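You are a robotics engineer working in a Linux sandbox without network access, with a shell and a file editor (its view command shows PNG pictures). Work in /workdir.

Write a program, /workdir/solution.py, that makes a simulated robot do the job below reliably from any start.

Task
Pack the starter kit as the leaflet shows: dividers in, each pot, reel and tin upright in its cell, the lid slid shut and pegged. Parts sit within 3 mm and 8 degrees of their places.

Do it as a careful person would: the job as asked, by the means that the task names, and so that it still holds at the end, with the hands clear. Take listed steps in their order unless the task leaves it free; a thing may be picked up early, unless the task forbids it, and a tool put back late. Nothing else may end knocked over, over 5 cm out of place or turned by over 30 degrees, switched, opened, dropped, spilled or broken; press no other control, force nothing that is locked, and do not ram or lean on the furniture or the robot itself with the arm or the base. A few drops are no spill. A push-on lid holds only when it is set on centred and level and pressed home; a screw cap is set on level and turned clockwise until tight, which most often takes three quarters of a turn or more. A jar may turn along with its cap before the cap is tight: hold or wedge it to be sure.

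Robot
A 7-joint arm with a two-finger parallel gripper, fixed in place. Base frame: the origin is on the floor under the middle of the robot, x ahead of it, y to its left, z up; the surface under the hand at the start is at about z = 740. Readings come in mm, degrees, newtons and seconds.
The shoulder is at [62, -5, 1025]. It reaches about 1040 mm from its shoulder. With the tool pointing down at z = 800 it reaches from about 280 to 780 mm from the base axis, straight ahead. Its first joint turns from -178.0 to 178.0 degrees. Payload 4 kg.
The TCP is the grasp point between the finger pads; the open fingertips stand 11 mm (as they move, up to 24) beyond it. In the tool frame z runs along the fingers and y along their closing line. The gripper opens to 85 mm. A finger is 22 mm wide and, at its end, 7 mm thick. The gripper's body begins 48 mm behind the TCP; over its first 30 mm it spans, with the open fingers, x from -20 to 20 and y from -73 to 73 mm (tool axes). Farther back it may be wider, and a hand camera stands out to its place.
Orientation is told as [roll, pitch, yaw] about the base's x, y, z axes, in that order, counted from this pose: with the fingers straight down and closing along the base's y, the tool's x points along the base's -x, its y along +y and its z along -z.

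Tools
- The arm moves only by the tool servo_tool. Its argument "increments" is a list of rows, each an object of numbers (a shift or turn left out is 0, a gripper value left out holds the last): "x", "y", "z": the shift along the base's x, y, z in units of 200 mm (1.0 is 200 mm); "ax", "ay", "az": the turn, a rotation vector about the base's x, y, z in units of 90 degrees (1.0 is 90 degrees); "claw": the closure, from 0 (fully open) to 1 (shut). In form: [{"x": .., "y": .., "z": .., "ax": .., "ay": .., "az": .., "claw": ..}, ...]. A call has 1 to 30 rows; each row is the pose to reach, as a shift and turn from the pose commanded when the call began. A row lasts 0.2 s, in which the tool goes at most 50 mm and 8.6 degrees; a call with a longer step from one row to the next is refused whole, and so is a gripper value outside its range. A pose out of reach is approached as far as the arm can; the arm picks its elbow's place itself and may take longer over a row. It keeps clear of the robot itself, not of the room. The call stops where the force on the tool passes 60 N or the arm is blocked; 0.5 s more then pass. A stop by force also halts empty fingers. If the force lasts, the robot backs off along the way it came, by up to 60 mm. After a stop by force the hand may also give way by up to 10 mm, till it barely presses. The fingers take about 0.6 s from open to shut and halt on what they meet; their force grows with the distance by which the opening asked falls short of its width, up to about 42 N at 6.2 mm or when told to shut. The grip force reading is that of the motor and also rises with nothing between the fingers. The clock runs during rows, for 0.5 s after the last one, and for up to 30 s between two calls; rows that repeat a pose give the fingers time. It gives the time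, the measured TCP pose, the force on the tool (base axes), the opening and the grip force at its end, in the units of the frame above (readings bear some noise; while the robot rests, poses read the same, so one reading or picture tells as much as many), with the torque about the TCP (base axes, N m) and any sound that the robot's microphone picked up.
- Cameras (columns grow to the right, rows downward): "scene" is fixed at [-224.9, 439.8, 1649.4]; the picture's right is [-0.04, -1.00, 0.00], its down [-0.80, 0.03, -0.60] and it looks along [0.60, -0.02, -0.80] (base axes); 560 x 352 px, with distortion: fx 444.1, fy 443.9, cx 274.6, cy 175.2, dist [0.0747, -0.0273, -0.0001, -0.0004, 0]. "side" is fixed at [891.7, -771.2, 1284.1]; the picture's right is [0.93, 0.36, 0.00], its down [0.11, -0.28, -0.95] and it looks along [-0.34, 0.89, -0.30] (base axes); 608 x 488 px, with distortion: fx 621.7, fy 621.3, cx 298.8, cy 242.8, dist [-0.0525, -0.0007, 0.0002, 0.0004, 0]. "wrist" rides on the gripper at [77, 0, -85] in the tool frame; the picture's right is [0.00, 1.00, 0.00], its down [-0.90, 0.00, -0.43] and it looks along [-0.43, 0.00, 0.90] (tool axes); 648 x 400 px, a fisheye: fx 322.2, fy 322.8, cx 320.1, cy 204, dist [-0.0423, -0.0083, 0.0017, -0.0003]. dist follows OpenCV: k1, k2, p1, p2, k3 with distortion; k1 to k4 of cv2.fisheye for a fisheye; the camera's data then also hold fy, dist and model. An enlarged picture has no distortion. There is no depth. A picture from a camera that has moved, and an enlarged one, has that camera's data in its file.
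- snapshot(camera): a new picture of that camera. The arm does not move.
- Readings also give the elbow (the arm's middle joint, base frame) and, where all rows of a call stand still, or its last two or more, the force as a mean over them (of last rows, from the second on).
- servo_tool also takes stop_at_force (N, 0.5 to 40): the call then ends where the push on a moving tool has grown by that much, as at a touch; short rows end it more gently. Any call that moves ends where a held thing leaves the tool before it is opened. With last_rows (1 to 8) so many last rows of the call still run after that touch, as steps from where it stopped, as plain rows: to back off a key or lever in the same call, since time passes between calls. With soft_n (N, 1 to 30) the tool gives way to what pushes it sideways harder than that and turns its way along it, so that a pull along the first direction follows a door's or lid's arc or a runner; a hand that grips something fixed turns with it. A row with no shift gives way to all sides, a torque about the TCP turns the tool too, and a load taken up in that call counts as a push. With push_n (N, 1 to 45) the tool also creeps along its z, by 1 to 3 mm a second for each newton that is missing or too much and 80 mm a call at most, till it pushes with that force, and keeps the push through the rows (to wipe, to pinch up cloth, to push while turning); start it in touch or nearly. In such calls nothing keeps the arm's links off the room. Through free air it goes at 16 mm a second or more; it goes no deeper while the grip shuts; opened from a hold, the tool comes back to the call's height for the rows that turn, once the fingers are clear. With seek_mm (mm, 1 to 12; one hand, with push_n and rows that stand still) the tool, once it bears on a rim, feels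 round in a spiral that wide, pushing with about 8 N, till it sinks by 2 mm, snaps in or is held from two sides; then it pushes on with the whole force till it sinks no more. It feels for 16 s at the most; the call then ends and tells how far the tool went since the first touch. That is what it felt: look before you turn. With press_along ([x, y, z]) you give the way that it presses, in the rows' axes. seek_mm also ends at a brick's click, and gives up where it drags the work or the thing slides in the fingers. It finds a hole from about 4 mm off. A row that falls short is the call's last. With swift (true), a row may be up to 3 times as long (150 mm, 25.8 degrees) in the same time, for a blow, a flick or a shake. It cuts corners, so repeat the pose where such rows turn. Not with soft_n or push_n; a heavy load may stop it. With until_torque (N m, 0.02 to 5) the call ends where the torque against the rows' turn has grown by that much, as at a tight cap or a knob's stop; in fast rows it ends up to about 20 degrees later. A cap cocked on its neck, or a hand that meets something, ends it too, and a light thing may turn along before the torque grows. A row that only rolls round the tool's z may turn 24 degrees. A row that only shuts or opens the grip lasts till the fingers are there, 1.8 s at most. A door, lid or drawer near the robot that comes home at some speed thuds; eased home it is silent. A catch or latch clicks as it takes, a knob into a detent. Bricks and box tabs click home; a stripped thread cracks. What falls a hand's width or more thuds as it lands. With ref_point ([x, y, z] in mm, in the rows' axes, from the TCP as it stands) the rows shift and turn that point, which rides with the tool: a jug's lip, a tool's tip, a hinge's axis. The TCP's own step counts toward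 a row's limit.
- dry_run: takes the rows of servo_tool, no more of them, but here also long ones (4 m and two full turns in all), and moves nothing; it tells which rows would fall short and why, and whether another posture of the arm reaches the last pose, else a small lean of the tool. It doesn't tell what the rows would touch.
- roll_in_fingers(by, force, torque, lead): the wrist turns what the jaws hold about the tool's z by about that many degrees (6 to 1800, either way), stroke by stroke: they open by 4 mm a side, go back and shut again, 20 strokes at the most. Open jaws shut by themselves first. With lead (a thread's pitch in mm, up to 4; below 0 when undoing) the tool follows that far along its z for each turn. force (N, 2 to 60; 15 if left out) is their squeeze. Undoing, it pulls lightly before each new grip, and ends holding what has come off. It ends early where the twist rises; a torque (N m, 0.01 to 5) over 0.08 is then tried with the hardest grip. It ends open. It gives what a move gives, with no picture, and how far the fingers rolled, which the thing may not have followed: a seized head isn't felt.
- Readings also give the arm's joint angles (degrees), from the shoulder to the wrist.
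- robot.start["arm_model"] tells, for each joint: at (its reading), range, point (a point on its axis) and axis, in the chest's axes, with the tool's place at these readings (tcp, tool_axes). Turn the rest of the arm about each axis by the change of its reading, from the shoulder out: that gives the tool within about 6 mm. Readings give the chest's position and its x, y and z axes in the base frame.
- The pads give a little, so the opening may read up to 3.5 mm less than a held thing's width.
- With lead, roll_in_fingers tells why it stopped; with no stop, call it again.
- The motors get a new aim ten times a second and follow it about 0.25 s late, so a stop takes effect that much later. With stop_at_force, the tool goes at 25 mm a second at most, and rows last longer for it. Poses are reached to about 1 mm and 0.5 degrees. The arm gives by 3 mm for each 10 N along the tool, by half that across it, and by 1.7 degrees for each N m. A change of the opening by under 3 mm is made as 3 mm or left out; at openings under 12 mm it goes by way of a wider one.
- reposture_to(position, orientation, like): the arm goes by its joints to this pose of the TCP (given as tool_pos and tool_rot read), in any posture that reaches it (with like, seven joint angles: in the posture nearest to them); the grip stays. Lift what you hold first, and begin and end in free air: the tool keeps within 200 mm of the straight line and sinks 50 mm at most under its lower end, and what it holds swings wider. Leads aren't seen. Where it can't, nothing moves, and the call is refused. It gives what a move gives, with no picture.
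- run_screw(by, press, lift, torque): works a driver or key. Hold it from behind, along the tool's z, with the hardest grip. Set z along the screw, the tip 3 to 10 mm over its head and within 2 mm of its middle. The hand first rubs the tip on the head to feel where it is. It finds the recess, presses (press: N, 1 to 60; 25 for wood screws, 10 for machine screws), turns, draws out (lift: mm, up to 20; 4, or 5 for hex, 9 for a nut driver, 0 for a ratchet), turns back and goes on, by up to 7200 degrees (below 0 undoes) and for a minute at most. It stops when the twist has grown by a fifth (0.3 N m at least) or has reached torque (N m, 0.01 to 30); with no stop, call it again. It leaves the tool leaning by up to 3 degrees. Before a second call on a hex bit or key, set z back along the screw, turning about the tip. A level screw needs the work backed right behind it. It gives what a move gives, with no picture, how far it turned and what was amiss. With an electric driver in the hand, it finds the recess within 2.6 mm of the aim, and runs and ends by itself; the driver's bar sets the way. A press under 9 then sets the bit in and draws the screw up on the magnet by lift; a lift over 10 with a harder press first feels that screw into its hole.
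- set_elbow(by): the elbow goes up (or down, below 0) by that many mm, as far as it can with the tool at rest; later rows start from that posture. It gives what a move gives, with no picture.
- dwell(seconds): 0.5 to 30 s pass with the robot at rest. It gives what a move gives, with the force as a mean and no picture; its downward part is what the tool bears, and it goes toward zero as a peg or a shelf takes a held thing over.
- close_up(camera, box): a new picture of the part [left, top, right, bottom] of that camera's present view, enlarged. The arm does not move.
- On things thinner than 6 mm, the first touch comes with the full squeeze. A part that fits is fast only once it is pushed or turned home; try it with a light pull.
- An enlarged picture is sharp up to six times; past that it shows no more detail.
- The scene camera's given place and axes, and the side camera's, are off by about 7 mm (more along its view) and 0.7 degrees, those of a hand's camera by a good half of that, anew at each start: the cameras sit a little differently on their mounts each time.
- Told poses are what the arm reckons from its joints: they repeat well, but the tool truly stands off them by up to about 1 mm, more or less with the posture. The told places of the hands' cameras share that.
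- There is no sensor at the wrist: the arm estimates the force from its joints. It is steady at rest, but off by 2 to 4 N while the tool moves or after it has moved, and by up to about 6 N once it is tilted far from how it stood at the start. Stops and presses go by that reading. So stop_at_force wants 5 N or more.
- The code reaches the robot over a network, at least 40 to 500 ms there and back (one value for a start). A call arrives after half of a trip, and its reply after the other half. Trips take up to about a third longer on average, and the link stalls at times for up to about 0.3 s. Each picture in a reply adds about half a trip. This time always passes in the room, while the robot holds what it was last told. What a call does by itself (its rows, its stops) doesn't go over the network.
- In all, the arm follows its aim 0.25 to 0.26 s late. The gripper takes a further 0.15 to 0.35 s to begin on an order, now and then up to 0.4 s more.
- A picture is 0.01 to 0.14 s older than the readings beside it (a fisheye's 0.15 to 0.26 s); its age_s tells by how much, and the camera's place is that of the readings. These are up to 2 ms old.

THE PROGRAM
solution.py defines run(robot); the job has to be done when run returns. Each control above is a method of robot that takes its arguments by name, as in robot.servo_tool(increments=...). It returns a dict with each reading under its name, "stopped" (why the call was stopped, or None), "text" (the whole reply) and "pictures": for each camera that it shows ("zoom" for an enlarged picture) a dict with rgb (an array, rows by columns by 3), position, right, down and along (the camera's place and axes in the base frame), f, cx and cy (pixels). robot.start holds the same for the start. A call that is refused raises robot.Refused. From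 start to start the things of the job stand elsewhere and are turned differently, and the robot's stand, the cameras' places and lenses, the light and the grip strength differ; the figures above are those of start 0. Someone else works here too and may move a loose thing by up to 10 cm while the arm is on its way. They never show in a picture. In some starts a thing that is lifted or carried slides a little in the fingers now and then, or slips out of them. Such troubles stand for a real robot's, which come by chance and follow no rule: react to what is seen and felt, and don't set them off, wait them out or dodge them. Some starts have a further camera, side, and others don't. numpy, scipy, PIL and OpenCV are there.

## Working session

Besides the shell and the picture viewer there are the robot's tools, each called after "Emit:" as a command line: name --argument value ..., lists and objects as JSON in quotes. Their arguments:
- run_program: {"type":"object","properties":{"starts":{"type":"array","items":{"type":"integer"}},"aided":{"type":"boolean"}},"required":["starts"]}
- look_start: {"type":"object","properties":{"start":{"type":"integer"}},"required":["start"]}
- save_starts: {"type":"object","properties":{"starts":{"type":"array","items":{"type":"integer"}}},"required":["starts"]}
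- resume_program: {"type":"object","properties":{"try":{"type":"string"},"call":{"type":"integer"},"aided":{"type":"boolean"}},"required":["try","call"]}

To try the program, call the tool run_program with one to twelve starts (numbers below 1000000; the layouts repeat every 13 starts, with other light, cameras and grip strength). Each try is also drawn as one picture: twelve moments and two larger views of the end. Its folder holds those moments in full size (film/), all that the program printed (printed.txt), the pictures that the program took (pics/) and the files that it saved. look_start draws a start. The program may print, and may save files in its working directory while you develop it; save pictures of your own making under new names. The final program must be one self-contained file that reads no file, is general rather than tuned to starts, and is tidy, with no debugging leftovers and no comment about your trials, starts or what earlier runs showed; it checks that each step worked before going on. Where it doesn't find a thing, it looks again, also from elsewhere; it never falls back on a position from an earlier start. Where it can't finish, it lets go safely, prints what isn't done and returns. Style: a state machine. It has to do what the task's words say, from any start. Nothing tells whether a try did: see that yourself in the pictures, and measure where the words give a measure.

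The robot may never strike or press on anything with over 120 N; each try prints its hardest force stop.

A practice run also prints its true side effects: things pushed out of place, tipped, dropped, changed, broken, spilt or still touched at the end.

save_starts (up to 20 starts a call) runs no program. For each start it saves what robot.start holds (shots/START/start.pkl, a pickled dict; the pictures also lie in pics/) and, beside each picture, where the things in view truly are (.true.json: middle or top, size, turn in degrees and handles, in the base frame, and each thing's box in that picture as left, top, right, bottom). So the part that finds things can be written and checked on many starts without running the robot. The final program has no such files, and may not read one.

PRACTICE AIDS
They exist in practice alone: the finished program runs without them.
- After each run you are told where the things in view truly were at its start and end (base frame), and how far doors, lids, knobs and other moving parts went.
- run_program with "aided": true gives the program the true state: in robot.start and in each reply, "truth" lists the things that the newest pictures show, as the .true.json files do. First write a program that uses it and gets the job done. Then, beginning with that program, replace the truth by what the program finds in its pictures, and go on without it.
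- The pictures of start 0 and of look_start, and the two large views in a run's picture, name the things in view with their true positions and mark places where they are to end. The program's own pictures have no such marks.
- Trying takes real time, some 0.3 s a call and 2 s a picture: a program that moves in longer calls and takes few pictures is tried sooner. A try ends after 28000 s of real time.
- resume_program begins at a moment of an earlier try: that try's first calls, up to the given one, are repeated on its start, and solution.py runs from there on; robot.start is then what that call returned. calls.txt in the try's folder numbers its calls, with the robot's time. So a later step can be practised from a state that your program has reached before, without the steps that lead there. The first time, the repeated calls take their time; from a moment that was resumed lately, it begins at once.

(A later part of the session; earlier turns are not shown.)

```bash
cd /workdir && cat src/i_job.py
```

```text
# ---------------------------------------------------------------- the job

def stages(start, move, count):
    return [start.nudged(share * np.array(move)) for share in np.linspace(0, 1, count)]


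LID_WAY = bulk_balls(Lid.bulk, level((230, 0, Box.LEDGE)))
PATIENCE = 9


class Job:
    """The state machine. Each state is a method that does one step, checks it and returns the next state."""

    def __init__(self, robot):
        self.robot, self.scene = robot, Scene()
        self.hand = Hand(robot, self.scene)
        self.arm = self.hand.arm
        camera = robot.start["pictures"]["scene"]
        self.middle = camera["position"] + camera["along"] * (TABLE - camera["position"][2]) / camera["along"][2]
        self.facing = self.arm.azimuth(self.middle)
        self.part = self.views = None
        self.surveyed = self.rack_seen = self.box_placed = False
        self.visits = collections.Counter()

    def run(self, state):
        while state is not None:
            print('==', state.__name__, self.part and self.part.name); checkpoint(self, state)  #D
            self.visits[state, self.part] += 1
            if self.visits[state, self.part] > PATIENCE and state != self.choose:
                state = self.give_up
            try:
                state = state()
            except (Trouble, self.robot.Refused) as trouble:
                print(f"Trouble: {trouble}.")
                state = self.recover

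    # ---- beginning, trouble and end

    def begin(self):
        self.arm.unwind()
        self.hand.travel(self.hand.high_over(self.arm.azimuth(self.arm.pose.p)), opening=0, height=1000)
        return self.survey

    def recover(self):
        """Gets the hand empty and clear; then everything is looked at anew."""
        self.surveyed = False
        self.hand.withdraw()
        if self.part is not None and self.visits[self.recover, self.part] > 1:
            self.part.doubt()
        return self.survey if self.hand.held is None else self.put_aside

    def give_up(self):
        """Lowers what is held till it stands on something, lets go and rises."""
        try:
            if self.hand.held is not None:
                self.arm.line(self.arm.aim.at_height(TABLE + 25), step=5, stop_at_force=6)
                self.hand.release(8)
            self.hand.withdraw()
        except (Trouble, self.robot.Refused) as trouble:
            print(f"The hand could not be drawn back: {trouble}.")
        print("Not done: " + ", ".join(part.name for part in self.scene.parts if not part.packed) + ".")

    def finish(self):
        self.hand.withdraw()
        print("The kit is packed, shut and pegged.")

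    # ---- looking

    def survey(self):
        scene = self.scene
        self.views = self.sweep()
        survey = Survey(scene, self.views, self.middle, self.arm.shoulder)
        if not self.hand.mount.any():
            before = scene.box
            self.calibrate()
            if np.linalg.norm(scene.box.p - before.p) > 12:
                return self.survey
            for view in self.views:
                view.correct(self.hand.mount)
        survey.find_parts()
        self.surveyed, self.rack_seen, self.box_placed = True, False, False
        return self.choose

    def sweep(self):
        """Wide views of the whole table, from other places each time."""
        arm, hand = self.arm, self.hand
        side = 1 if arm.azimuth(arm.pose.p) < self.facing else -1
        facing = self.facing + (-7, 0, 7)[self.visits[self.survey, self.part] % 3]
        views = []
        for aside, tilt in ((-46, 22), (-23, 22), (-14, 2), (0, 22), (14, 2), (23, 22), (46, 22)):
            hand.travel(hand.high_over(facing + side * aside, tilt), opening=0, height=1000)
            views.append(hand.picture(WIDE))
        if hand.table_colour is None:
            hand.table_colour = np.median(np.vstack([view.table_colour() for view in views]), 0)
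            for view in views:
                view.balance(hand.table_colour)
        return views

    def calibrate(self):
        """Finds how the camera sits on the hand, from the box seen from several sides."""
        hand, scene = self.hand, self.scene
        views = []
        facing = self.arm.azimuth(scene.box.p) - 180
        for turned, x, y, z in ((0, 0, 0, 190), (-100, 50, 0, 150), (-50, -70, 20, 130),
                                (40, 70, -20, 130), (100, -50, 0, 150), (100, 60, 0, 120)):
            options = [(abs(more) / 5 + back / 10, [Pose(scene.box((x, y, z)) + back * direction(facing),
                                                         hand_axes(facing + turned + more))])
                       for more in (0, -20, 20, -40, 40) for back in (0, 30, 60, 100)]
            (pose,), = hand.choose("look at the box", options, 0, want=25, least=12)
            hand.travel(pose)
            views.append(hand.picture())
        mounts = np.zeros((len(ENDS), 6))
        fits = [fit(Box, scene.box @ end, views, flat(10, 5), reach=14, mount=mount) for end, mount in zip(ENDS, mounts)]
        (pose, _), mount = max(zip(fits, mounts), key=lambda found: found[0][1])
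        for view in views:
            view.correct(mount)
        shares = [fit(Box, pose, [view], flat(0), reach=0.5)[1] for view in views]
        print('calib', mount, np.round(shares, 2).tolist(), err(pose, 'kit box'))  #D
        if min(shares) < 0.2 or np.mean(shares) < 0.5:
            raise Trouble("the box was not where it had been seen")
        hand.mount = mount
        scene.move_box(pose)

    def detour(self, pose):
        """The shift that brings the camera over the inside of the box."""
        eye, inside = self.scene.box.inv()(pose(CAMERA.p)), np.array([100, 35, np.inf])
        return self.scene.box.R @ (eye.clip(-inside, inside) - eye)

    def look_into_box(self, near=None):
        """Takes a picture from over the part's place in the box, or near this pose, and measures the box anew."""
        hand = self.hand
        options = near and hand.rank([(0, [near.shifted(self.detour(near))])], self.arm.width)
        if options:
            hand.travel(options[0][1][0], height=min(CRUISE, near.p[2]))
            view = hand.picture()
        else:
            view = hand.look_at(self.scene.box(self.part.home.p * [0.8, 0.5, 0] + 45 * Z), 170)
        self.measure_box(view)
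        return view

    def measure_box(self, view, play=flat(10, 3), least=0.5):
        held = [] if self.hand.held is None else self.hand.held.shape.solids
        solids = [solid.placed(self.arm.pose @ self.hand.grip) for solid in held]
        pose, share = locate(Box, self.scene.box, [view], play, solids)
        if self.hand.held: print('held', held_error(self.hand))  #D
        print('box', '%.2f' % share, (self.scene.box.inv() @ pose).p[:2], round(wrap(pose.yaw - self.scene.box.yaw), 2), err(pose, 'kit box'))  #D
        if share < least:
            raise Trouble("the box was not where it had been seen")
        self.scene.move_box(pose)

    def measure(self, part, view, play, shapes=None, solids=(), least=0.38):
        """Finds the part in the view, near where it was last seen. Returns the share of its edges that show."""
        pose, share = max((locate(shape, part.pose, [view], play, solids) for shape in shapes or [part.shape]),
                          key=lambda found: found[1])
        print('measure', part.name, '%.2f' % share, (part.pose.inv() @ pose).p, err(pose, part.name))  #D
        if share < least:
            raise Trouble(f"the {part.name} was not where it had been seen")
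        part.pose = pose
        return share

    def free_spots(self, near, room):
        """Places on the table with this much room round them, as (cost, place), the best first."""
        spots = np.array([self.arm.around(radius, azimuth, TABLE) for radius in range(380, 680, 25)
                          for azimuth in self.facing + np.arange(-50, 50, 3)])
        gaps = self.scene.room(spots, [self.part])
        costs = np.linalg.norm(spots - near, axis=1) / 100 + np.maximum(0, 2 * room - gaps) / 15
        return [(costs[index], spots[index]) for index in np.argsort(costs) if gaps[index] > room]

    # ---- the order of the work

    def choose(self):
        """Parts that are missing or may have fallen come first, then those astray in the box, then the leaflet's order."""
        scene = self.scene
        waiting = [part for part in scene.parts if not part.packed]
        if not waiting:
            return self.finish
        if not self.surveyed:
            return self.survey
        if not self.rack_seen and not all(part.handled for part in scene.dividers):
            return self.look_into_rack
        self.part = part = min(waiting, key=lambda part: 0 if part.in_doubt or not part.pose else 2 - scene.in_box(part.centre))
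        Spy.me.tag = part.name  #D
        if part.in_doubt or part.pose is None:
            return self.examine
        if not self.box_placed and not scene.lid.packed:
            return self.make_room
        return self.next_step()

    def next_step(self):
        """What to do with the part, by where and how it lies."""
        scene, part, shape = self.scene, self.part, self.part.shape
        if part.pose.R[2, 2] < 0.99:
            return self.lift
        seat = (scene.box @ part.home).inv() @ part.pose
        x, y, z = np.abs(seat.p)
        grounded = abs(part.pose.p[2] - scene.ground(part.centre)) < 4
        if isinstance(shape, Divider):
            if x < 6 and y < 4 and z < 25 and abs(seat.R[0, 0]) > 0.995:
                return self.seat_divider
            return self.lift if scene.in_box(part.centre) else self.pick_divider
        if isinstance(shape, Pot) and grounded:
            return self.check_pot if max(x, y) < 9 and scene.divided() else self.pick_pot
        if isinstance(shape, Lid):
            if x < 215 and y < 3 and z < 3 and seat.R[0, 0] > 0.995:
                return self.check_lid
            return self.inspect if grounded and self.knob_options() else self.lift
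        return self.press_peg if isinstance(shape, Peg) and max(x, y) < 4 else self.lift

    # ---- parts that lie the wrong way, or in the wrong place

    def whereabouts(self, hints):
        yield from (hint for hint in hints if hint is not None)
        for pose in Hunt(self.scene, self.part, self.views).guesses(self.middle, 1200, 8)[::2]:
            yield pose(self.part.shape.centre)

    def examine(self):
        """Looks from four sides wherever the part may be, to find out where and how it lies."""
        hand, scene, part = self.hand, self.scene, self.part
        hints, searched, finds = [part.lost_at, part.pose and part.centre], [], [(0.65, None, None)]
        for place in self.whereabouts(hints):
            place = np.r_[place[:2], TABLE + 20]
            if any(np.linalg.norm(place - other) < 70 for other in searched):
                continue
            searched.append(place)
            facing = self.arm.azimuth(place) - 180
            Spy.me.tag = 'examine ' + part.name  #D
            views = [hand.look_at(place, 250, 0, tilt, facing + turned, WIDE)
                     for turned, tilt in ((0, 30), (-110, 0), (0, -10), (110, 0))]
            box, share = locate(Box, scene.box, views, flat(4, 2))
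            if share > 0.45 and np.linalg.norm(box.p - place) < 170:
                scene.move_box(box)
            Spy.me.tag = part.name; checkpoint(self, self.examine, place)  #D
            merit, pose = Hunt(scene, part, views).find(place)
            print('examined', place, 'merit %.2f' % merit, posed(part, pose))  #D
            finds.append((merit, pose, place))
            if merit > 0.95:
                break
        _, pose, place = max(finds, key=lambda find: find[0])
        if pose is None:
            raise Trouble(f"the {part.name} was not found")
        part.pose, part.lost_at = pose, None
        part.in_doubt = np.linalg.norm((part.centre - place)[:2]) > 110
        return self.choose

    def grasps(self, pose):
        """The ways to take the part if it lies at this pose, as (cost, hand poses, grip), the best first."""
        scene, part = self.scene, self.part
        centre = pose(part.shape.centre)
        floor = scene.ground(centre) + 0.5
        if part in scene.pots and scene.in_box(centre) and scene.divided():
            floor += Divider.HEIGHT
        options = collections.defaultdict(list)
        for grip in part.shape.grips():
            planned = pose @ grip.gives @ grip.pose
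            if slant(planned) < np.inf:
                grasp = tips_above(planned, grip.width, floor)
                rise = grasp.p[2] - planned.p[2]
                if rise <= grip.rise:
                    failures = sum(np.linalg.norm(grasp.p - other.p) < 12 and abs(grasp.R[:, 1] @ other.R[:, 1]) > 0.9
                                   for other in self.hand.failed_grasps)
                    cost = grip.cost + slant(grasp) + rise / 4 + 8 * failures
                    options[grip.opening].append((cost, [grasp @ Pose(-30 * Z), grasp], grip))
        ranked = [option for opening, group in options.items()
                  for option in self.hand.rank(group, opening, but=[part], least=0.3)]
        return sorted(ranked, key=lambda option: option[0])

    def lift(self):
        """Takes the part however it lies, to put it down in a better way."""
        hand, part, shape = self.hand, self.part, self.part.shape
        play = level_play(shape, part.pose, 12, 20 if isinstance(shape, Round) else 4)
        in_the_open = play is not None and not self.scene.in_box(part.centre)
        shapes = [shape.over_wood()] if isinstance(shape, Divider) else None
        if in_the_open:
            self.measure(part, hand.look_at(part.centre, shape.distance), play, shapes)
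        options = self.grasps(part.pose)
        if not options:
            return self.nudge
        cost, (hover, grasp), grip = options[0]
        print('lift %.1f' % cost, 'lean %.0f' % angle_between(grasp.R[:, 2], -Z), grip.width, grip.opening, grip.pose.p, grip.pose.R[:, 2].round(1).tolist())  #D
        hand.travel(hover, opening=grip.opening)
        pose = part.pose
        if in_the_open:
            self.measure(part, hand.picture(), play / 4, shapes, least=0.2)
        part.pose = pose @ grip.gives
        hand.take(part, grasp, grip.width)
        hand.rise(20)
        from_above = hand.grip.R[2, 2] < -0.5
        part.in_doubt = from_above and isinstance(shape, Pot)
        return self.insert_peg if from_above and isinstance(shape, Peg) else self.put_aside

    def put_aside(self):
        """Sets the held part down on a free place nearby, as near to the right way up as the grip allows."""
        hand, scene, part, shape = self.hand, self.scene, self.part, self.part.shape
        near, width = part.centre * [1, 1, 0] + TABLE * Z, self.arm.width
        options = []
        for rest in shape.rests():
            cost = rest.cost + slant(hand.holding_at(rest.pose))
            if cost == np.inf:
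< truncated lines 301-461 >
...lt %.0f' % angle_between(min(plans, key=lambda plan: plan[0])[1].R[:, 2], -Z))  #D
        grip = part.pose.inv() @ min(plans, key=lambda plan: plan[0])[1]
        hand.travel(hand.lifted(part.pose @ grip, (part.pose @ grip).p[2] + 50), opening=opening)
        view = hand.picture()
        if in_box:
            self.measure(part, view, flat(5), part.shape.tops)
        else:
            self.measure(part, view, flat(10))
        twins = [other for other in scene.pots if other.shape.colour == part.shape.colour and not other.packed]
        print('top', '%.2f' % amount([view], part.shape.colour, part.pose(part.shape.height * Z + 13 * RIM_POINTS)), '%.2f' % hole_depth([view], part.pose(40 * Z)))  #D
        if len(twins) > 1 and (hole_depth([view], part.pose(40 * Z)) > 0.5) != part.shape.is_reel:
            twins[0].pose, twins[1].pose = twins[1].pose, twins[0].pose
            return self.choose
        hand.go(hand.lifted(part.pose @ grip, (part.pose @ grip).p[2] + (32 if in_box else 22)))
        hand.take(part, part.pose @ grip, 38)
        return self.place_pot

    def place_pot(self):
        hand, scene, part = self.hand, self.scene, self.part
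        grip = hand.grip.inv()
        cells = self.cell_options(level((0, 0, 0), 90 - heading(grip.R[:, 1])) @ grip)
        if not cells or not scene.divided():
            return self.put_aside
        cost, (pose,) = cells[0]
        print('cell', round(cost, 1))  #D
        place = scene.box.inv() @ pose
        self.look_into_box(hand.lifted(pose, CRUISE))
        hand.travel((scene.box @ place).raised(36), height=CRUISE - 5)
        hand.feel(scene.box @ place, force=7, step=5)
        print(' down', ((scene.box @ place).inv() @ self.arm.pose).p, self.arm.force, self.arm.stopped)  #D
        if self.arm.pose.p[2] > pose.p[2] + 9:
            raise Trouble(f"the {part.name} met something on the way into its cell")
        hand.release(3.8)
        hand.rise(30)
        return self.check_pot

    def miss(self, view):
        """How far from the middle of its cell the pot stands. If the view hides its top, another is taken."""
        scene, part = self.scene, self.part
        if view.sees((scene.box @ part.home)(40 * Z + 22 * RIM_POINTS)).mean() < 0.8:
            view = self.look_into_box()
        part.pose = scene.box @ part.home
        share = self.measure(part, view, flat(7), part.shape.tops, scene.walls(), least=0.45)
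        colour = part.shape.colour.replace("white", "grey")
        top = part.pose(part.shape.height * Z + 14 * RIM_POINTS)
        if share < 0.7 and amount([view], colour, top, scene.walls()) < 0.3:
            raise Trouble(f"the top of the {part.name} was not seen in its cell")
        print('result', inbox(part), 'seen', (scene.box.inv()(part.pose.p) - part.home.p)[:2], 'colour %.2f' % amount([view], colour, part.pose(part.shape.height * Z + 14 * RIM_POINTS), scene.walls()))  #D
        return np.linalg.norm(part.pose.p - scene.box(part.home.p))

    def check_pot(self):
        part, aim = self.part, self.arm.aim
        over_it = np.linalg.norm(aim.p - part.centre) < 70
        miss = self.miss(self.look_into_box(self.hand.lifted(aim, CRUISE) if over_it else None))
        if miss > min(1.8 + 0.25 * self.visits[self.shift_pot, part], 2.8):
            return self.shift_pot
        part.packed, part.in_doubt = True, False
        return self.choose

    def shift_pot(self):
        """Takes the pot where it stands in its cell and slides it to the middle; in a tight corner it is dragged."""
        hand, scene, part = self.hand, self.scene, self.part
        way = scene.box(part.home.p) - part.pose.p
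        options = [(cost, [part.pose @ spin @ grip, (part.pose @ spin @ grip).shifted(way)])
                   for cost, grip in self.pot_grips(True) for spin in spins(10)]
        options = hand.rank(options, 42, but=[part, *scene.dividers], want=2.5, least=-0.5)
        if not options:
            if not hand.drag(part, part.pose(part.shape.height * Z), 1.1 * way):
                raise Trouble(f"no room or reach to shift the {part.name}")
            return self.check_pot
        grasp, _ = options[0][1]
        hand.travel(grasp.raised(30), opening=42)
        hand.take(part, grasp, 38)
        hand.go(self.arm.aim.shifted(way), step=2)
        hand.release(3.8)
        hand.rise(30)
        return self.check_pot

    def inspect(self):
        """Before the lid goes on, every pot is looked at once more."""
        scene = self.scene
        facing = self.arm.azimuth(scene.box.p) - 180
        view = self.hand.look_at(scene.box(45 * Z), 210, yaw=facing + wrap(scene.box.yaw + 90 - facing, 180))
        self.measure_box(view)
        for part in scene.pots:
            self.part, part.packed = part, False
            if self.miss(view) > 2.3 and not self.visits[self.shift_pot, part]:
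                return self.check_pot
            part.packed = True
        self.part = scene.lid
        return self.pick_lid

    # ---- the lid

    def slide_options(self, box):
        """The ways to hold the lid's knob in which the hand can slide it into a box at this pose."""
        way = [box @ level((x, 0, Box.LEDGE + height)) for x, height in ((225, 30), (225, 0), (115, 0), (0, 0))]
        return [(0, [pose @ end @ Lid.KNOB for pose in way], end) for end in ENDS]

    def will_do(self, box, gap):
        """Could a box at this pose be packed and shut, with this much to spare?"""
        scene, gone = self.scene, [Box, *self.scene.parts[:-1]]
        slides = self.hand.rank(self.slide_options(box), 30, but=gone, least=gap)
        return (any(max(map(self.arm.strain, poses)) < 2.6 - gap / 20 for _, poses, _ in slides)
                and max(self.arm.radius(box(part.home.p)) for part in scene.pots) < 735 - 2 * gap
                and scene.table.holds(box([(x, y, 0) for x in (-100, 100) for y in (-40, 40)]))
                and clearance([box], LID_WAY, scene.obstacles(gone))[0] > gap)

    def box_moves(self):
        """Ways to drag the box to a better place, as (cost, move, grip on its wall, pots in the way)."""
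        scene = self.scene
        loose = scene.loose_pots()
        foot = footprint([Box.OUTSIDE])

        def gaps(boxes):
            points = np.vstack([box(foot) for box in boxes])
            return np.array([scene.table.margin(points).min(), scene.gap(points, [Box, *loose]).min()])

        least = np.minimum(10, gaps([scene.box]) - 2)
        grips = [pinch((along, side * 56.5, 50), yaw, 0, 9, 0)
                 for along in (-6, 45, -60) for side in (1, -1) for yaw in (0, 180)]
        shifts, best = range(-150, 151, 25), np.inf
        for cost, move in sorted((np.hypot(x, y) / 2 + abs(twist), (x, y, 0, 0, 0, twist))
                                 for x in shifts for y in shifts for twist in range(-120, 121, 10)):
            path = stages(scene.box, move, 9)
            if cost > best:
                return
            if self.will_do(path[-1], 25) and (gaps(path[-1:]) > 8).all() and (gaps(path) > least).all():
                options = [(abs(grip.p[0]) / 30, [box @ grip for box in path], grip) for grip in grips]
                options = self.hand.rank(options, 24, but=[Box], least=8)
                if options:
                    in_way = [pot for pot in loose if min(Box.OUTSIDE.placed(box).distance(pot.centre) for box in path) < 32]
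                    best = min(best, cost + 60 * len(in_way))
                    yield cost + 60 * len(in_way), move, options[0][2], in_way

    def make_room(self):
        """Turns and shifts the box by its wall, if it could not be packed and shut as it stands."""
        hand, scene, arm = self.hand, self.scene, self.arm
        scene.reserved = []
        moves = [] if self.will_do(scene.box, 10) else list(self.box_moves())
        if not moves:
            self.box_placed = True
            return self.choose
        _, move, grip, in_way = min(moves, key=lambda move: move[0])
        print('turn box', move, grip.p, [pot.name for pot in in_way])  #D
        if in_way:
            scene.reserved = [Box.OUTSIDE.placed(box) for box in stages(scene.box, move, 9)]
            self.part = in_way[0]
            return self.next_step()
        self.measure_box(hand.look_at(scene.box(50 * Z), 230))
        hand.travel((scene.box @ grip).raised(20), opening=22)
        if hand.feel(scene.box @ grip):
            raise Trouble("met something on the way down to the box's wall")
        arm.open_to(0)
        if not 6 < arm.width < 11:
            raise Trouble("the fingers did not close on the box's wall")
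        path = stages(scene.box, move, 3 + int(np.hypot(*move[:2]) / 6 + abs(move[5]) / 2))
        hand.must(arm.follow([box @ grip for box in path]))
        scene.move_box(path[-1])
        arm.open_to(20)
        hand.rise(30)
        self.measure_box(hand.look_at(scene.box(50 * Z), 230), flat(14, 8))
        return self.choose

    def knob_options(self):
        ends = [end for _, _, end in self.hand.rank(self.slide_options(self.scene.box), 30, but=[Box, self.part])]
        return self.hand.rank([(end.R[0, 0] < 0, [self.part.pose @ end @ Lid.KNOB], end) for end in ends],
                              30, but=[self.part], want=4)

    def pick_lid(self):
        hand, part = self.hand, self.part
        options = self.knob_options()
        if not options:
            return self.lift
        grip = options[0][2] @ Lid.KNOB
        hand.travel(hand.lifted(part.pose @ grip, CRUISE), opening=30)
        self.measure(part, hand.picture(), flat(10, 5))
        hand.go((part.pose @ grip).raised(25))
        hand.take(part, part.pose @ grip, 14)
        return self.slide_lid

    def slide_lid(self):
        """One edge of the nose goes between the walls first and finds its wall; then the lid levels and slides."""
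        hand, scene, part = self.hand, self.scene, self.part
        start = 104 - Lid.NOSE

        def at(x, shift=0.0, height=0.0, roll=0.0):
            """The hand's pose with the lid's leading edge shifted towards its wall, this high over the ledge."""
            leading = Pose((x, side * (Lid.HALF_WIDTH + shift), Box.LEDGE + height), turn(-side * roll * X))
            return hand.holding_at(scene.box @ leading @ Pose(-side * Lid.HALF_WIDTH * Y))

        def rep(tag): q = scene.box.inv() @ self.arm.pose @ hand.grip; print('  ', tag, q.p, turn_vector(q.R), scene.box.R.T @ self.arm.force)  #D
        side = min((1, -1), key=lambda side: abs(self.arm.radius(scene.box((start, 32 * side, 0))) - 520))
        self.look_into_box(at(150, 0, 45))
        hand.travel(at(start, -3, 30), height=CRUISE - 20)
        for height in (0, 0.8, -0.8):
            hand.go(at(start, -3, 30), at(start, -3, 24, 6))
            hand.measure_grip(np.array([6, 0, 9, 0, 9, 0]))
            hand.go(at(start, -3, 19, 6))
            if hand.feel(at(start, -3, 5, 6), force=6, step=3):
                raise Trouble("the lid met the rim of the box")
            hand.go(at(start, 1.2, 5, 6), at(start, 1.5, 5), at(start, 0.2, 3), at(start, 0, height - 0.3), step=1.6)
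            hand.feel(at(start - 25, 0, height), force=8, step=3)
            rep('entered')  #D
            if not self.arm.misses(at(start - 25), 3.5, 1.5):
                break
            hand.go(at(start + 3, 0, height), at(start + 3, 0, 20), step=3)
        else:
            raise Trouble("the lid did not enter its grooves")
        hand.feel(at(135, 0, 0.3), force=12, step=5)
        try:
            self.measure_box(hand.picture(WIDE), flat(12, 2), least=0.3)
        except Trouble:
            hand.go(at(start + 6, 0, 0.3), step=5)
            raise
        hand.feel(at(part.home.p[0] - 3, 0, 0.3), force=12, step=5)
        rep('shut')  #D
        hand.release(14)
        hand.rise(30)
        return self.check_lid

    def check_lid(self):
        hand, scene, part = self.hand, self.scene, self.part
        out = np.clip(scene.box.inv()(part.pose.p)[0], 0, 230)
        view = hand.look_at(scene.box((50 + out / 4, 0, 56)), 190 + out / 3)
        self.measure_box(view)
        part.pose = scene.box @ level((out, 0, Box.LEDGE))
        self.measure(part, view, np.array([12, 0.5, 0, 0, 0, 0]), solids=scene.walls())
        print('result', inbox(part), 'seen', scene.box.inv()(part.pose.p))  #D
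        if scene.box.inv()(part.pose.p)[0] > part.home.p[0] + 0.8:
            return self.push_lid
        part.packed, part.in_doubt = True, False
        return self.choose

    def push_lid(self):
        """Takes the lid that is in its grooves by the knob and slides it on."""
        hand, scene, part = self.hand, self.scene, self.part
        options = [(0, [pose @ end @ Lid.KNOB for pose in (part.pose, scene.box @ part.home)]) for end in ENDS]
        (grasp, shut), = hand.choose("slide the lid on", options, 30, but=[part])
        hand.travel(grasp.raised(25), opening=30)
        hand.take(part, grasp, 14)
        hand.feel(shut.shifted(-4 * scene.box.R[:, 0]), force=12 + 3 * self.visits[self.push_lid, part], step=5)
        hand.release(14)
        hand.rise(30)
        return self.check_lid

    # ---- the peg

    def insert_peg(self):
        hand, scene, part = self.hand, self.scene, self.part
        options = [(0, [hand.holding_at(scene.box @ part.home.raised(9) @ spin)], spin) for spin in spins(10)]
        _, spin = hand.choose("put the peg in", options, 26, but=[scene.lid], want=6, least=0.5)

        def at(height):
            """The hand's pose with the peg's tip this high over the lid."""
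            return hand.holding_at(scene.box @ part.home.raised(18 + height) @ spin)

        self.measure_box(hand.look_at(scene.box((70, 0, 56)), 190))
        hand.travel(at(12))
        def rep(tag): q = scene.box.inv() @ self.arm.pose @ hand.grip; print('  ', tag, q.p, 'tilt %.1f' % angle_between(q.R[:, 2], Z), scene.box.R.T @ self.arm.force, Spy.me.state['moment'], self.arm.stopped)  #D
        if hand.feel(at(-8.5), force=6, step=2):
            rep('met')  #D
            self.arm.follow([self.arm.aim] * 2, push_n=9, seek_mm=4, press_along=[0, 0, -1])
            self.arm.aim = self.arm.pose
            print(Spy.me.last['text'])  #D
            hand.check_hold()
        rep('in')  #D
        if self.arm.pose.p[2] > at(-5.5).p[2]:
            raise Trouble("the peg did not find its hole")
        hand.release(10)
        hand.rise(35)
        part.pose = scene.box @ part.home
        return self.press_peg

    def press_peg(self):
        hand, scene, part = self.hand, self.scene, self.part
        top = (scene.box @ part.home)(Peg.height * Z)
        options = [(0, [pinch(top, yaw, 0, 0, 0)]) for yaw in range(0, 360, 30)]
        (pose,), = hand.choose("press the peg home", options, 0, but=[part])
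        if not -2 < hand.press(pose, 15, 20) < 3:
            raise Trouble("the peg is not home")
        part.packed = True
        return self.choose


def run(robot):
    job = Job(robot)
    job.run(job.begin)
```

```bash
cd /workdir && sed -n 296,464p src/i_job.py
```

```text
        near, width = part.centre * [1, 1, 0] + TABLE * Z, self.arm.width
        options = []
        for rest in shape.rests():
            cost = rest.cost + slant(hand.holding_at(rest.pose))
            if cost == np.inf:
                continue
            foot = footprint(shape.bulk, rest.pose)
            spots, under = self.free_spots(near, np.abs(foot[:, :2]).max(0).min() + 15)[:80], []
            if lowest(shape, rest.pose) > 20:
                under = [pot for pot in scene.loose_pots() if pot.pose.R[2, 2] > 0.99]
                spots = [(np.linalg.norm(pot.pose.p - near) / 100, pot.pose.p) for pot in under]
            places = [(cost + more, Pose(spot) @ spin) for more, spot in spots for spin in spins(20)]
            gaps = scene.room(np.array([place(foot) for _, place in places]).reshape(-1, len(foot), 3), [part, *under])
            for (total, place), gap in zip(places, gaps.min(1)):
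                if gap > 10:
                    pose = tips_above(hand.holding_at(place @ rest.pose).raised(-0.5), width, TABLE + 1)
                    options.append((total + max(0, 30 - gap) / 5, [pose, place @ rest.then if rest.then else pose], place @ rest.pose))
        (pose, _), rest = hand.choose(f"put the {part.name} down", options, width + 16, want=12)
        print('aside', rest.p, rest.R[2].round(1).tolist(), 'lean %.0f' % angle_between(pose.R[:, 2], -Z))  #D
        hand.set_down(pose, 12)
        part.pose, part.lost_at = rest, None
        part.in_doubt |= level_play(shape, rest, 0, 0) is None
        return self.choose

    def nudge(self):
        """Drags the part with the fingertips to where they can get round it."""
        hand, scene, part, shape = self.hand, self.scene, self.part, self.part.shape
        balls, bodies = bulk_balls(shape.bulk), scene.obstacles([part])
        least = min(0, clearance([part.pose], balls, bodies)[0]) - 1
        heights = part.centre + np.outer(np.arange(110), Z)
        top = heights[np.argmax(np.min([body.distance(heights) for body in bodies_of([part])], 0) > 0)]
        for length, angle in itertools.product((4, 8, 12, 20, 30), range(0, 360, 45)):
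            shift = length * direction(scene.box.yaw + angle)
            moved = part.pose.shifted(shift)
            if (clearance([moved], balls, bodies)[0] > least and self.grasps(moved)
                    and hand.drag(part, top, shift * (2.2 if isinstance(shape, Round) else 1.3))):
                part.doubt()
                return self.choose
        raise Trouble(f"no room or reach to take the {part.name}")

    # ---- dividers

    def look_into_rack(self):
        scene = self.scene
        self.rack_seen = True
        if scene.rack is None:
            return self.choose
        view = self.hand.look_at(scene.rack(20 * Z), 240)
        pose, share = locate(Rack, scene.rack, [view], flat(7, 3))
        if share < 0.3:
            raise Trouble("the rack was not where it had been seen")
        scene.rack = pose
        slots = [pose @ slot for slot in Rack.slots]
        for part in scene.dividers:
            if not part.handled:
                poses = [locate(part.shape, slot, [view], np.array([14, 1.5, 0, 0, 0, 1.5]))[0] for slot in slots]
                shares = [brown_share(part.shape, pose, [view]) for pose in poses]
                print('rack', '%.2f' % share, part.name, np.round(shares, 2).tolist())  #D
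                part.pose, part.lost_at = None, pose(20 * Z)
                if max(shares) > 0.75:
                    part.pose = poses[np.argmax(shares)]
                    slots.pop(np.argmax(shares))
        return self.choose

    def pick_divider(self):
        hand, part = self.hand, self.part
        grip = pinch((0 if part.shape.notches else 15, 0, 9.5), 180, 0, 4, 0)
        options = [(0, [(part.pose @ end @ grip).raised(45), part.pose @ end @ grip], end) for end in ENDS]
        options = hand.rank(options, 18, but=[part])
        if not options:
            return self.lift
        _, (hover, _), end = options[0]
        hand.travel(hover, opening=18)
        self.measure(part, hand.picture(), flat(7, 3))
        part.pose = part.pose @ end
        hand.go((part.pose @ grip).raised(28))
        hand.take(part, part.pose @ grip, 4)
        hand.rise(20)
        return self.insert_divider

    def insert_divider(self):
        """One end goes in first and finds its wall; then the divider levels out and slides down its slots."""
        hand, scene, part = self.hand, self.scene, self.part
        half = part.shape.length / 2
        wall = (Box.LEDGE if part.shape.notches else Box.RIM) - Box.FLOOR
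        pitch = np.degrees(6.5 / half)

        def at(way, shift, height, lean=0.0, aside=0.0):
            """The hand's pose with the divider's leading corner shifted along its slot, at this height."""
            end, lead = way
            corner = Pose((half + shift, aside, height), turn(lean * Y)) @ Pose((-half, 0, 0))
            return hand.holding_at(scene.box @ part.home @ end @ corner @ lead)

        options = [(way[1].R[0, 0] < 0, [at(way, 0, 75), at(way, -4, wall + 9, pitch), at(way, 0, 0)], way)
                   for way in itertools.product(ENDS, ENDS)]
        (hover, *_), way = hand.choose("reach into the box", options, 16, but=scene.dividers, least=-3)
        self.look_into_box(hover)
        hand.travel(at(way, -4, wall + 9, pitch), height=hover.p[2] - 5)
        if hand.feel(at(way, -4, wall - 4, pitch), force=6, step=3):
            raise Trouble("the divider met the rim of the box")
        hand.go(at(way, 1.0, wall - 4, pitch), at(way, 1.4, wall - 4), step=1.6)
        print(' level', ((scene.box @ part.home @ way[0]).inv() @ self.arm.pose @ hand.grip).p, self.arm.force)  #D
        height = wall - 4
        for aside in (0, 1.2, -1.2, 2.2, -2.2):
            hand.feel(at(way, 0.2, height + 1.5, 0, aside), at(way, 0.2, height - 3, 0, aside),
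                      at(way, 0.2, -1.5), force=9, step=3)
            height = (self.arm.pose @ hand.grip).p[2] - TABLE - Box.FLOOR
            print(' down', aside, ((scene.box @ part.home @ way[0]).inv() @ self.arm.pose @ hand.grip).p, self.arm.force)  #D
            if height < 7:
                break
        if height > 25:
            raise Trouble("the divider did not enter its slots")
        hand.release(11)
        hand.rise(45)
        return self.seat_divider

    def seat_divider(self):
        """Feels whether the divider's upper edge is at its height; if not, presses its ends down in turn."""
        hand, part = self.hand, self.part
        part.pose = self.scene.box @ part.home

        def press(x, force):
            options = [(0, [part.pose @ pinch((x, 0, Divider.HEIGHT), yaw, 0, 0, 0)]) for yaw in (0, 180)]
            (pose,), = hand.choose("press the divider home", options, 0, but=self.scene.dividers)
            return hand.press(pose, force, 30)

        for force in (14, 20, 28, None):
            height = press(27, 8)
            if abs(height) < 2.5:
                part.packed, part.in_doubt = True, False
                print('result', inbox(part))  #D
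                return self.choose
            if height < 0 or force is None:
                raise Trouble("the divider is not in its slots")
            for side in (-1, 1):
                press(side * (part.shape.length / 2 - 20), force)

    # ---- pots, reels and the tin

    def pot_grips(self, in_box):
        """Ways to hold the pot by its upper end, as (cost, hand pose in the pot's frame), the plainest first."""
        for tilt, offset in itertools.product((0, 10, -10, 20, 30, 40), (0, 4, -4, 7, -7)):
            grip = pinch((self.part.shape.height - 10 + abs(tilt) / 12) * Z, 0, tilt, 38, 4, offset)
            yield abs(tilt) / 8 + abs(offset) / 6, tips_above(grip, 38, Divider.HEIGHT + 1.5 if in_box else 2)

    def cell_options(self, grip):
        """Hand poses that put the pot into its cell, keeping the fingertips above the dividers."""
        home, top = self.scene.box @ self.part.home, TABLE + Box.FLOOR + Divider.HEIGHT + 1.5
        poses = [tips_above(home @ spin @ grip, 38, top) for spin in spins(5)]
        options = [(np.linalg.norm(self.detour(pose)) / 50, [pose]) for pose in poses]
        return self.hand.rank(options, 41, but=[self.part, *self.scene.dividers], want=2.5, least=0.4)

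    def pick_pot(self):
        hand, scene, part = self.hand, self.scene, self.part
        in_box = scene.in_box(part.pose.p)
        opening, want, least = (42, 2.5, -0.3) if in_box else (54, 6, 1.5)
        plans = []
        for cost, grip in self.pot_grips(in_box):
            if all(best > cost + 2 for best, _ in plans):
                options = [(cost, [part.pose @ spin @ grip]) for spin in spins(5 if in_box else 15)]
                for cost, (grasp,) in hand.rank(options, opening, but=[part, *scene.dividers], want=want, least=least)[:1]:
                    cells = self.cell_options(grip)
                    plans.append((cost + (cells[0][0] if cells else 20), grasp))
        if not plans:
            return self.lift
        print('plan', round(min(plans, key=lambda plan: plan[0])[0], 1), 'tilt %.0f' % angle_between(min(plans, key=lambda plan: plan[0])[1].R[:, 2], -Z))  #D
        grip = part.pose.inv() @ min(plans, key=lambda plan: plan[0])[1]
        hand.travel(hand.lifted(part.pose @ grip, (part.pose @ grip).p[2] + 50), opening=opening)
        view = hand.picture()
```

```bash
cd /workdir && cat src/h_hand.py src/f_scene.py
```

```text
# ---------------------------------------------------------------- moving, looking and gripping

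CRUISE = 865.0
WIDE = (124, 0, 524, 300)
NEAR = (144, 0, 504, 300)


class Hand:
    """The arm with its camera, in the scene: moves that keep clear, looks and grips."""

    def __init__(self, robot, scene):
        self.robot, self.scene, self.arm = robot, scene, Arm(robot)
        self.mount = np.zeros(6)
        self.table_colour = None
        self.held = self.held_width = self.grip = None
        self.failed_grasps = []

    def picture(self, window=NEAR):
        reply = self.robot.close_up(camera="wrist", box=list(window))
        view = View(reply["pictures"]["zoom"], self.arm.pose, self.arm.width)
        view.correct(self.mount)
        if self.table_colour is not None:
            view.balance(self.table_colour)
        return view

    def balls(self, opening):
        balls = hand_balls(opening)
        return balls if self.held is None else np.vstack([balls, bulk_balls(self.held.shape.bulk, self.grip)])

    def rank(self, options, opening, but=(), want=8.0, least=1.0):
        """Takes options of (cost, hand poses, anything more), adds costs for tight room and awkward reach,
        and sorts them. Those that can't be taken are left out."""
        options = [option for option in options if all(self.arm.reaches(pose) for pose in option[1])]
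        if not options:
            return []
        poses = [pose for option in options for pose in option[1]]
        gaps = clearance(poses, hand_balls(opening), self.scene.obstacles([self.held, *but]))
        present = self.arm.posture(self.arm.aim)[2]
        ranked = [(cost + max(0, want - gap) + max(map(self.arm.strain, poses))
                   + abs(self.arm.posture(poses[0])[2] - present) / 300, poses, *more)
                  for (cost, poses, *more), gap in zip(options, gaps.reshape(len(options), -1).min(1))
                  if gap >= least]
        return sorted(ranked, key=lambda option: option[0])

    def choose(self, what, options, opening, **rules):
        ranked = self.rank(options, opening, **rules)
        if not ranked:
            raise Trouble(f"no room or reach to {what}")
        return ranked[0][1:]

    def lifted(self, pose, height):
        """The pose at this height or above, drawn in as far as the arm's reach asks."""
        pose = pose.at_height(max(height, pose.p[2]))
        while self.arm.posture(pose)[0] > 724 and self.arm.radius(pose.p) > 300:
            pose = pose.shifted(-4 * direction(self.arm.azimuth(pose.p)))
        return pose

    def way_to(self, goal, opening, height, step):
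        """The lowest way across that keeps clear of all known things, as poses from over the hand to over the goal."""
        arm = self.arm
        balls = self.balls(max(arm.width, opening or 0))
        bodies = self.scene.obstacles([self.held])
        ways = []
        for rise, radius in itertools.product((0, 30, 80, 160), (None, 560, 460)):
            stops = [self.lifted(pose, height + rise) for pose in (arm.aim, goal)]
            if radius:
                stops[1:1] = [pose.shifted(min(0, radius - arm.radius(pose.p)) * direction(arm.azimuth(pose.p)))
                              for pose in stops]
            across = stops[:1] + [pose for a, b in zip(stops, stops[1:]) for pose in arm.steps(a, b, step, polar=True)]
            gaps = clearance(across[1:], balls, bodies)
            gap = min(gaps.min(), 12) - 5 * any(arm.strain(pose) > 2.4 for pose in across[1:])
            if gap >= min(12, gaps[0] - 1, gaps[-1] - 1) > 5:
                return across
            ways.append((gap, across))
        gap, across = max(ways, key=lambda way: way[0])
        if gap < 2:
            raise Trouble("no free way")
        return across

    def travel(self, goal, opening=None, height=CRUISE, again=True):
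        """Goes up, round and down to the goal. If the arm falls short, it straightens out and tries once more."""
        arm = self.arm
        step = 40 if self.held is None else 24
        first, *across = self.way_to(goal, opening, height, step)
        if opening is not None and np.linalg.norm(first.p - arm.aim.p) > 3:
            self.go(first)
        up, down = arm.steps(arm.aim, first, 0.65 * step), arm.steps(across[-1], goal, 0.65 * step)
        self.must(arm.follow(up + across + down, opening) or arm.stopped == OUT_OF_REACH)
        if arm.twisted():
            if arm.pose.p[2] > 1050:
                arm.straighten()
            else:
                arm.raise_elbow()
        if arm.misses(goal, 5, 3):
            print('short', arm.pose.p - goal.p, turn_vector(arm.pose.R @ goal.R.T), arm.joints, arm.posture(goal))  #D
            arm.aim = arm.pose
            if not again:
                raise Trouble("the arm fell short of its goal")
            self.withdraw()
            if arm.twisted():
                self.travel(self.high_over(arm.azimuth(arm.pose.p)), again=False)
            self.travel(goal, opening, height, again=False)
        arm.settle()

    def high_over(self, azimuth, tilt=22.0):
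        return Pose(self.arm.around(465, azimuth, 1100), hand_axes(azimuth - 180, tilt))

    def must(self, arrived):
        self.check_hold()
        if not arrived:
            raise Trouble(f"stopped on the way: {self.arm.stopped}")

    def check_hold(self):
        if self.held is not None and (self.arm.width < self.held_width - 2.5
                                      or "left the tool" in (self.arm.stopped or "")):
            part, self.held = self.held, None
            part.pose = self.arm.pose @ self.grip
            part.doubt()
            part.pose = None
            raise Trouble(f"the {part.name} slipped out of the fingers")

    def go(self, *goals, step=20.0):
        self.must(self.arm.line(*goals, step=step))

    def feel(self, *goals, force=8.0, step=5.0):
        """Goes through the goals slowly. True if it met something on the way."""
        arrived = self.arm.line(*goals, step=step, stop_at_force=force)
        self.check_hold()
        return not arrived

    def look_at(self, point, distance, opening=None, tilt=10, yaw=None, window=NEAR):
        """Takes a picture of the point, with the hand as near to this tilt and yaw as the arm can."""
        sight = CAMERA(distance * unit(np.array([0, -0.17, 1])))
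        options = [(abs(lean - tilt) / 5 + (0 if yaw is None else abs(wrap(turned - yaw)) / 20),
                    [Pose(point - hand_axes(turned, lean) @ sight, hand_axes(turned, lean))])
                   for turned in range(0, 360, 20) for lean in range(-20, 70, 10)]
        (pose,), = self.choose("look", options, opening or self.arm.width, want=25, least=12)
        self.travel(pose, opening)
        return self.picture(window)

    def take(self, part, grasp, width):
        """From near the grasp: goes to it and grips the part."""
        self.failed_grasps.append(grasp)
        if self.feel(grasp, force=10, step=8):
            print(' met', (grasp.inv() @ self.arm.pose).p, self.arm.force)  #D
            if np.linalg.norm(self.arm.pose.p - grasp.p) > 4:
                raise Trouble(f"met something on the way to the {part.name}")
            self.go(self.arm.aim.raised(1))
        opening = self.arm.width
        self.arm.open_to(0)
        print('take', part.name, self.arm.width, (grasp.inv() @ self.arm.pose).p)  #D
        if not 0.87 * width - 2 < self.arm.width < width + 2:
            self.arm.open_to(opening)
            raise Trouble(f"the fingers did not close on the {part.name}")
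        self.failed_grasps.pop()
        grip = self.arm.pose.inv() @ part.pose
        self.held, self.held_width, part.handled = part, self.arm.width, True
        self.grip = grip.shifted(-grip(part.shape.centre)[1] * Y)

    def measure_grip(self, play):
        """Finds in a picture how the held part sits in the fingers, in case it has slid."""
        shape, views = self.held.shape, [self.picture()]
        pose, share = fit(shape, search(shape, self.arm.pose @ self.grip, views, play), views, np.maximum(play, 0.3))
        d = self.grip.inv() @ self.arm.pose.inv() @ pose; print(' in hand', '%.2f' % share, d.p.round(2).tolist(), turn_vector(d.R).round(2).tolist())  #D
        if share < 0.4:
            raise Trouble(f"the {self.held.name} has shifted in the fingers")
        self.grip = self.arm.pose.inv() @ pose

    def rise(self, by, step=10.0):
        """Goes up, as far as the arm reaches."""
        goal = self.lifted(self.arm.aim, self.arm.aim.p[2] + by)
        self.must(self.arm.line(goal, step=step) or self.arm.stopped == OUT_OF_REACH)

    def withdraw(self):
        self.rise(max(40, CRUISE + 60 * (self.held is None) - self.arm.aim.p[2]), step=20)
        self.arm.settle()

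    def holding_at(self, pose):
        """The pose of the hand that brings the held part to this pose."""
        return pose @ self.grip.inv()

    def release(self, play):
        part, self.held = self.held, None
        part.pose = self.arm.pose @ self.grip
        self.arm.open_to(self.arm.width + play)

    def set_down(self, pose, play):
        """Carries the held part till the hand is at the pose or the part stands, lets go and rises."""
        self.travel(self.lifted(pose, pose.p[2] + 20))
        self.feel(pose, force=7)
        if self.arm.pose.p[2] > pose.p[2] + 15:
            self.scene.reserved += [body.placed(pose @ self.grip) for body in self.held.shape.bulk]
            raise Trouble(f"met something where the {self.held.name} was to go")
        self.release(play)
        self.rise(35)

    def drag(self, part, top, shift):
        """Sets the shut fingertips on this point of the part and draws it along. False if there is no room."""
        tips = [pinch(top, self.scene.box.yaw + yaw, tilt, 0, 0) for yaw in range(0, 360, 30) for tilt in (0, 20)]
        options = self.rank([(slant(tip), [tip, tip.shifted(shift)]) for tip in tips], 0, but=[part], least=0.3)
        if options:
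            tip, _ = options[0][1]
            print('drag', shift, top)  #D
            self.travel(tip.raised(15), opening=0)
            self.feel(tip.raised(-6), force=6, step=2)
            print(' touch', self.arm.pose.p - tip.p, self.arm.force)  #D
            self.go(self.arm.aim.raised(-0.5), self.arm.aim.raised(-0.5).shifted(shift), step=2)
            print(' dragged', self.arm.pose.p - tip.p, self.arm.force)  #D
            self.rise(30)
        return bool(options)

    def press(self, pose, force, start=10.0):
        """Presses down with shut fingers, from start above the pose. Returns how far above it they stay."""
        self.travel(pose.raised(start), opening=0, height=pose.p[2] + 45)
        self.feel(pose.raised(-force / 3 - 3), force=force, step=2)
        height = self.arm.pose.p[2] - pose.p[2]
        print('press', height, self.arm.force, self.arm.stopped)  #D
        self.rise(45 - height, step=20)
        return height


# ---------------------------------------------------------------- what is known of the table

RACK = Solid((-40, -70, 0), (40, 70, 13))
PEG_BLOCK = Solid((-20, -20, 0), (20, 20, 22))
LEAFLET = [Solid((-213, -2, -3), (213, 297, 2), Pose(R=turn(63 * X))), Solid((-213, 0, 0), (213, 200, 5))]


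def hand_balls(opening):
    """The hand as rows of a point in the tool frame and a radius."""
    tip, half = tip_length(opening), opening / 2
    finger = [(x, half + y, tip - z, 0) for x in (-11, 0, 11) for y in (0, 7.5) for z in (12, 24, 37)]
    finger += [(x, half + y, tip, 0) for x in np.linspace(-11, 11, 7) for y in (0, 3.75, 7.5)]
    finger += [(x, half + 13, tip - z, 0) for x in (-7.3, 0, 7.3) for z in (6, 16, 26, 37)]
    finger += [(x, y, z, 13) for x in (-7, 7) for y, z in
               ((half + 10, tip - 50), (half / 2 + 36, tip / 2 - 52), (half / 4 + 50, -62))]
    body = [(0, 0, -z, 41) for z in (88, 120)] + [(0, 0, -z, 48) for z in (160, 200, 250, 310)]
    body += [(89, y, -95, 25) for y in (-12, 12)] + [(66, y, -150, 27) for y in (-22, 22)]
    body += [(-41, y, -z, 20) for y in (-12, 12) for z in (90, 110)]
    return np.vstack([finger, np.array(finger) * [1, -1, 1, 1], body])


def bulk_balls(bulk, pose=Pose()):
    points = pose(np.vstack([body.points() for body in bulk]))
    return np.c_[points, np.zeros(len(points))]


def footprint(bulk, pose=Pose()):
    """Points on the table's level under the bodies."""
    points = pose(np.vstack([body.points(10) for body in bulk])) * [1, 1, 0]
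    return np.unique(np.round(points / 2), axis=0) * 2


def clearance(poses, balls, bodies):
    """For each pose, the least gap between the balls and the bodies (or the table, for all but points)."""
    points = np.array([pose(balls[:, :3]) for pose in poses])
    gaps = np.where(balls[:, 3] > 0, points[..., 2] - TABLE, np.inf)
    for body in bodies:
        gaps = np.minimum(gaps, body.distance(points))
    return (gaps - balls[:, 3]).min(1)


def bodies_of(parts):
    return [body.placed(part.pose) for part in parts if part.pose is not None for body in part.shape.bulk]


class Scene:
    """Where the things were last seen."""

    def __init__(self):
        self.parts = kit_parts()
        self.dividers, self.pots, (self.lid, self.peg) = self.parts[:4], self.parts[4:-2], self.parts[-2:]
        self.box = self.rack = self.peg_block = self.leaflet = self.table = None
        self.reserved = []

    def move_box(self, pose):
        for part in self.parts:
            if part.packed:
                part.pose = pose @ self.box.inv() @ part.pose
        self.box = pose

    def things(self, but=()):
        """The bodies of all known things but the given parts; Box stands for the box with what is packed."""
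        fixtures = [([RACK], self.rack), ([PEG_BLOCK], self.peg_block), (LEAFLET, self.leaflet),
                    (Box.solids, None if Box in but else self.box)]
        return ([body.placed(pose) for bodies, pose in fixtures if pose is not None for body in bodies]
                + bodies_of(part for part in self.parts if part not in but and not (part.packed and Box in but)))

    def obstacles(self, but=()):
        return self.things(but) + ([] if self.table is None else [self.table])

    def walls(self):
        return [solid.placed(self.box) for solid in Box.solids]

    def in_box(self, point):
        return bool((np.abs(self.box.inv()(point)[:2]) < Box.OUTSIDE.high[:2]).all())

    def ground(self, point):
        """The height of what a thing would rest on there."""
        if self.rack is not None and RACK.placed(self.rack).distance(np.r_[point[:2], TABLE + 5]) < 0:
            return TABLE + RACK.high[2]
        return TABLE + self.in_box(point) * (Box.LEDGE + 4 if self.lid.packed else Box.FLOOR)

    def divided(self):
        return all(divider.packed for divider in self.dividers)

    def loose_pots(self):
        return [pot for pot in self.pots if pot.pose is not None and not self.in_box(pot.centre)]

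    def gap(self, points, but=()):
        """For points on the table: how far it is to the nearest thing."""
        bodies = self.obstacles(but) + self.reserved + ([] if Box in but else [Box.OUTSIDE.placed(self.box)])
        return np.min([body.distance(points + 3 * Z) for body in bodies], 0)

    def room(self, points, but=()):
        """For points on the table: how far it is to the nearest thing, to clutter or to the table's edge."""
        return np.minimum(self.gap(points, but), self.table.margin(points))
```

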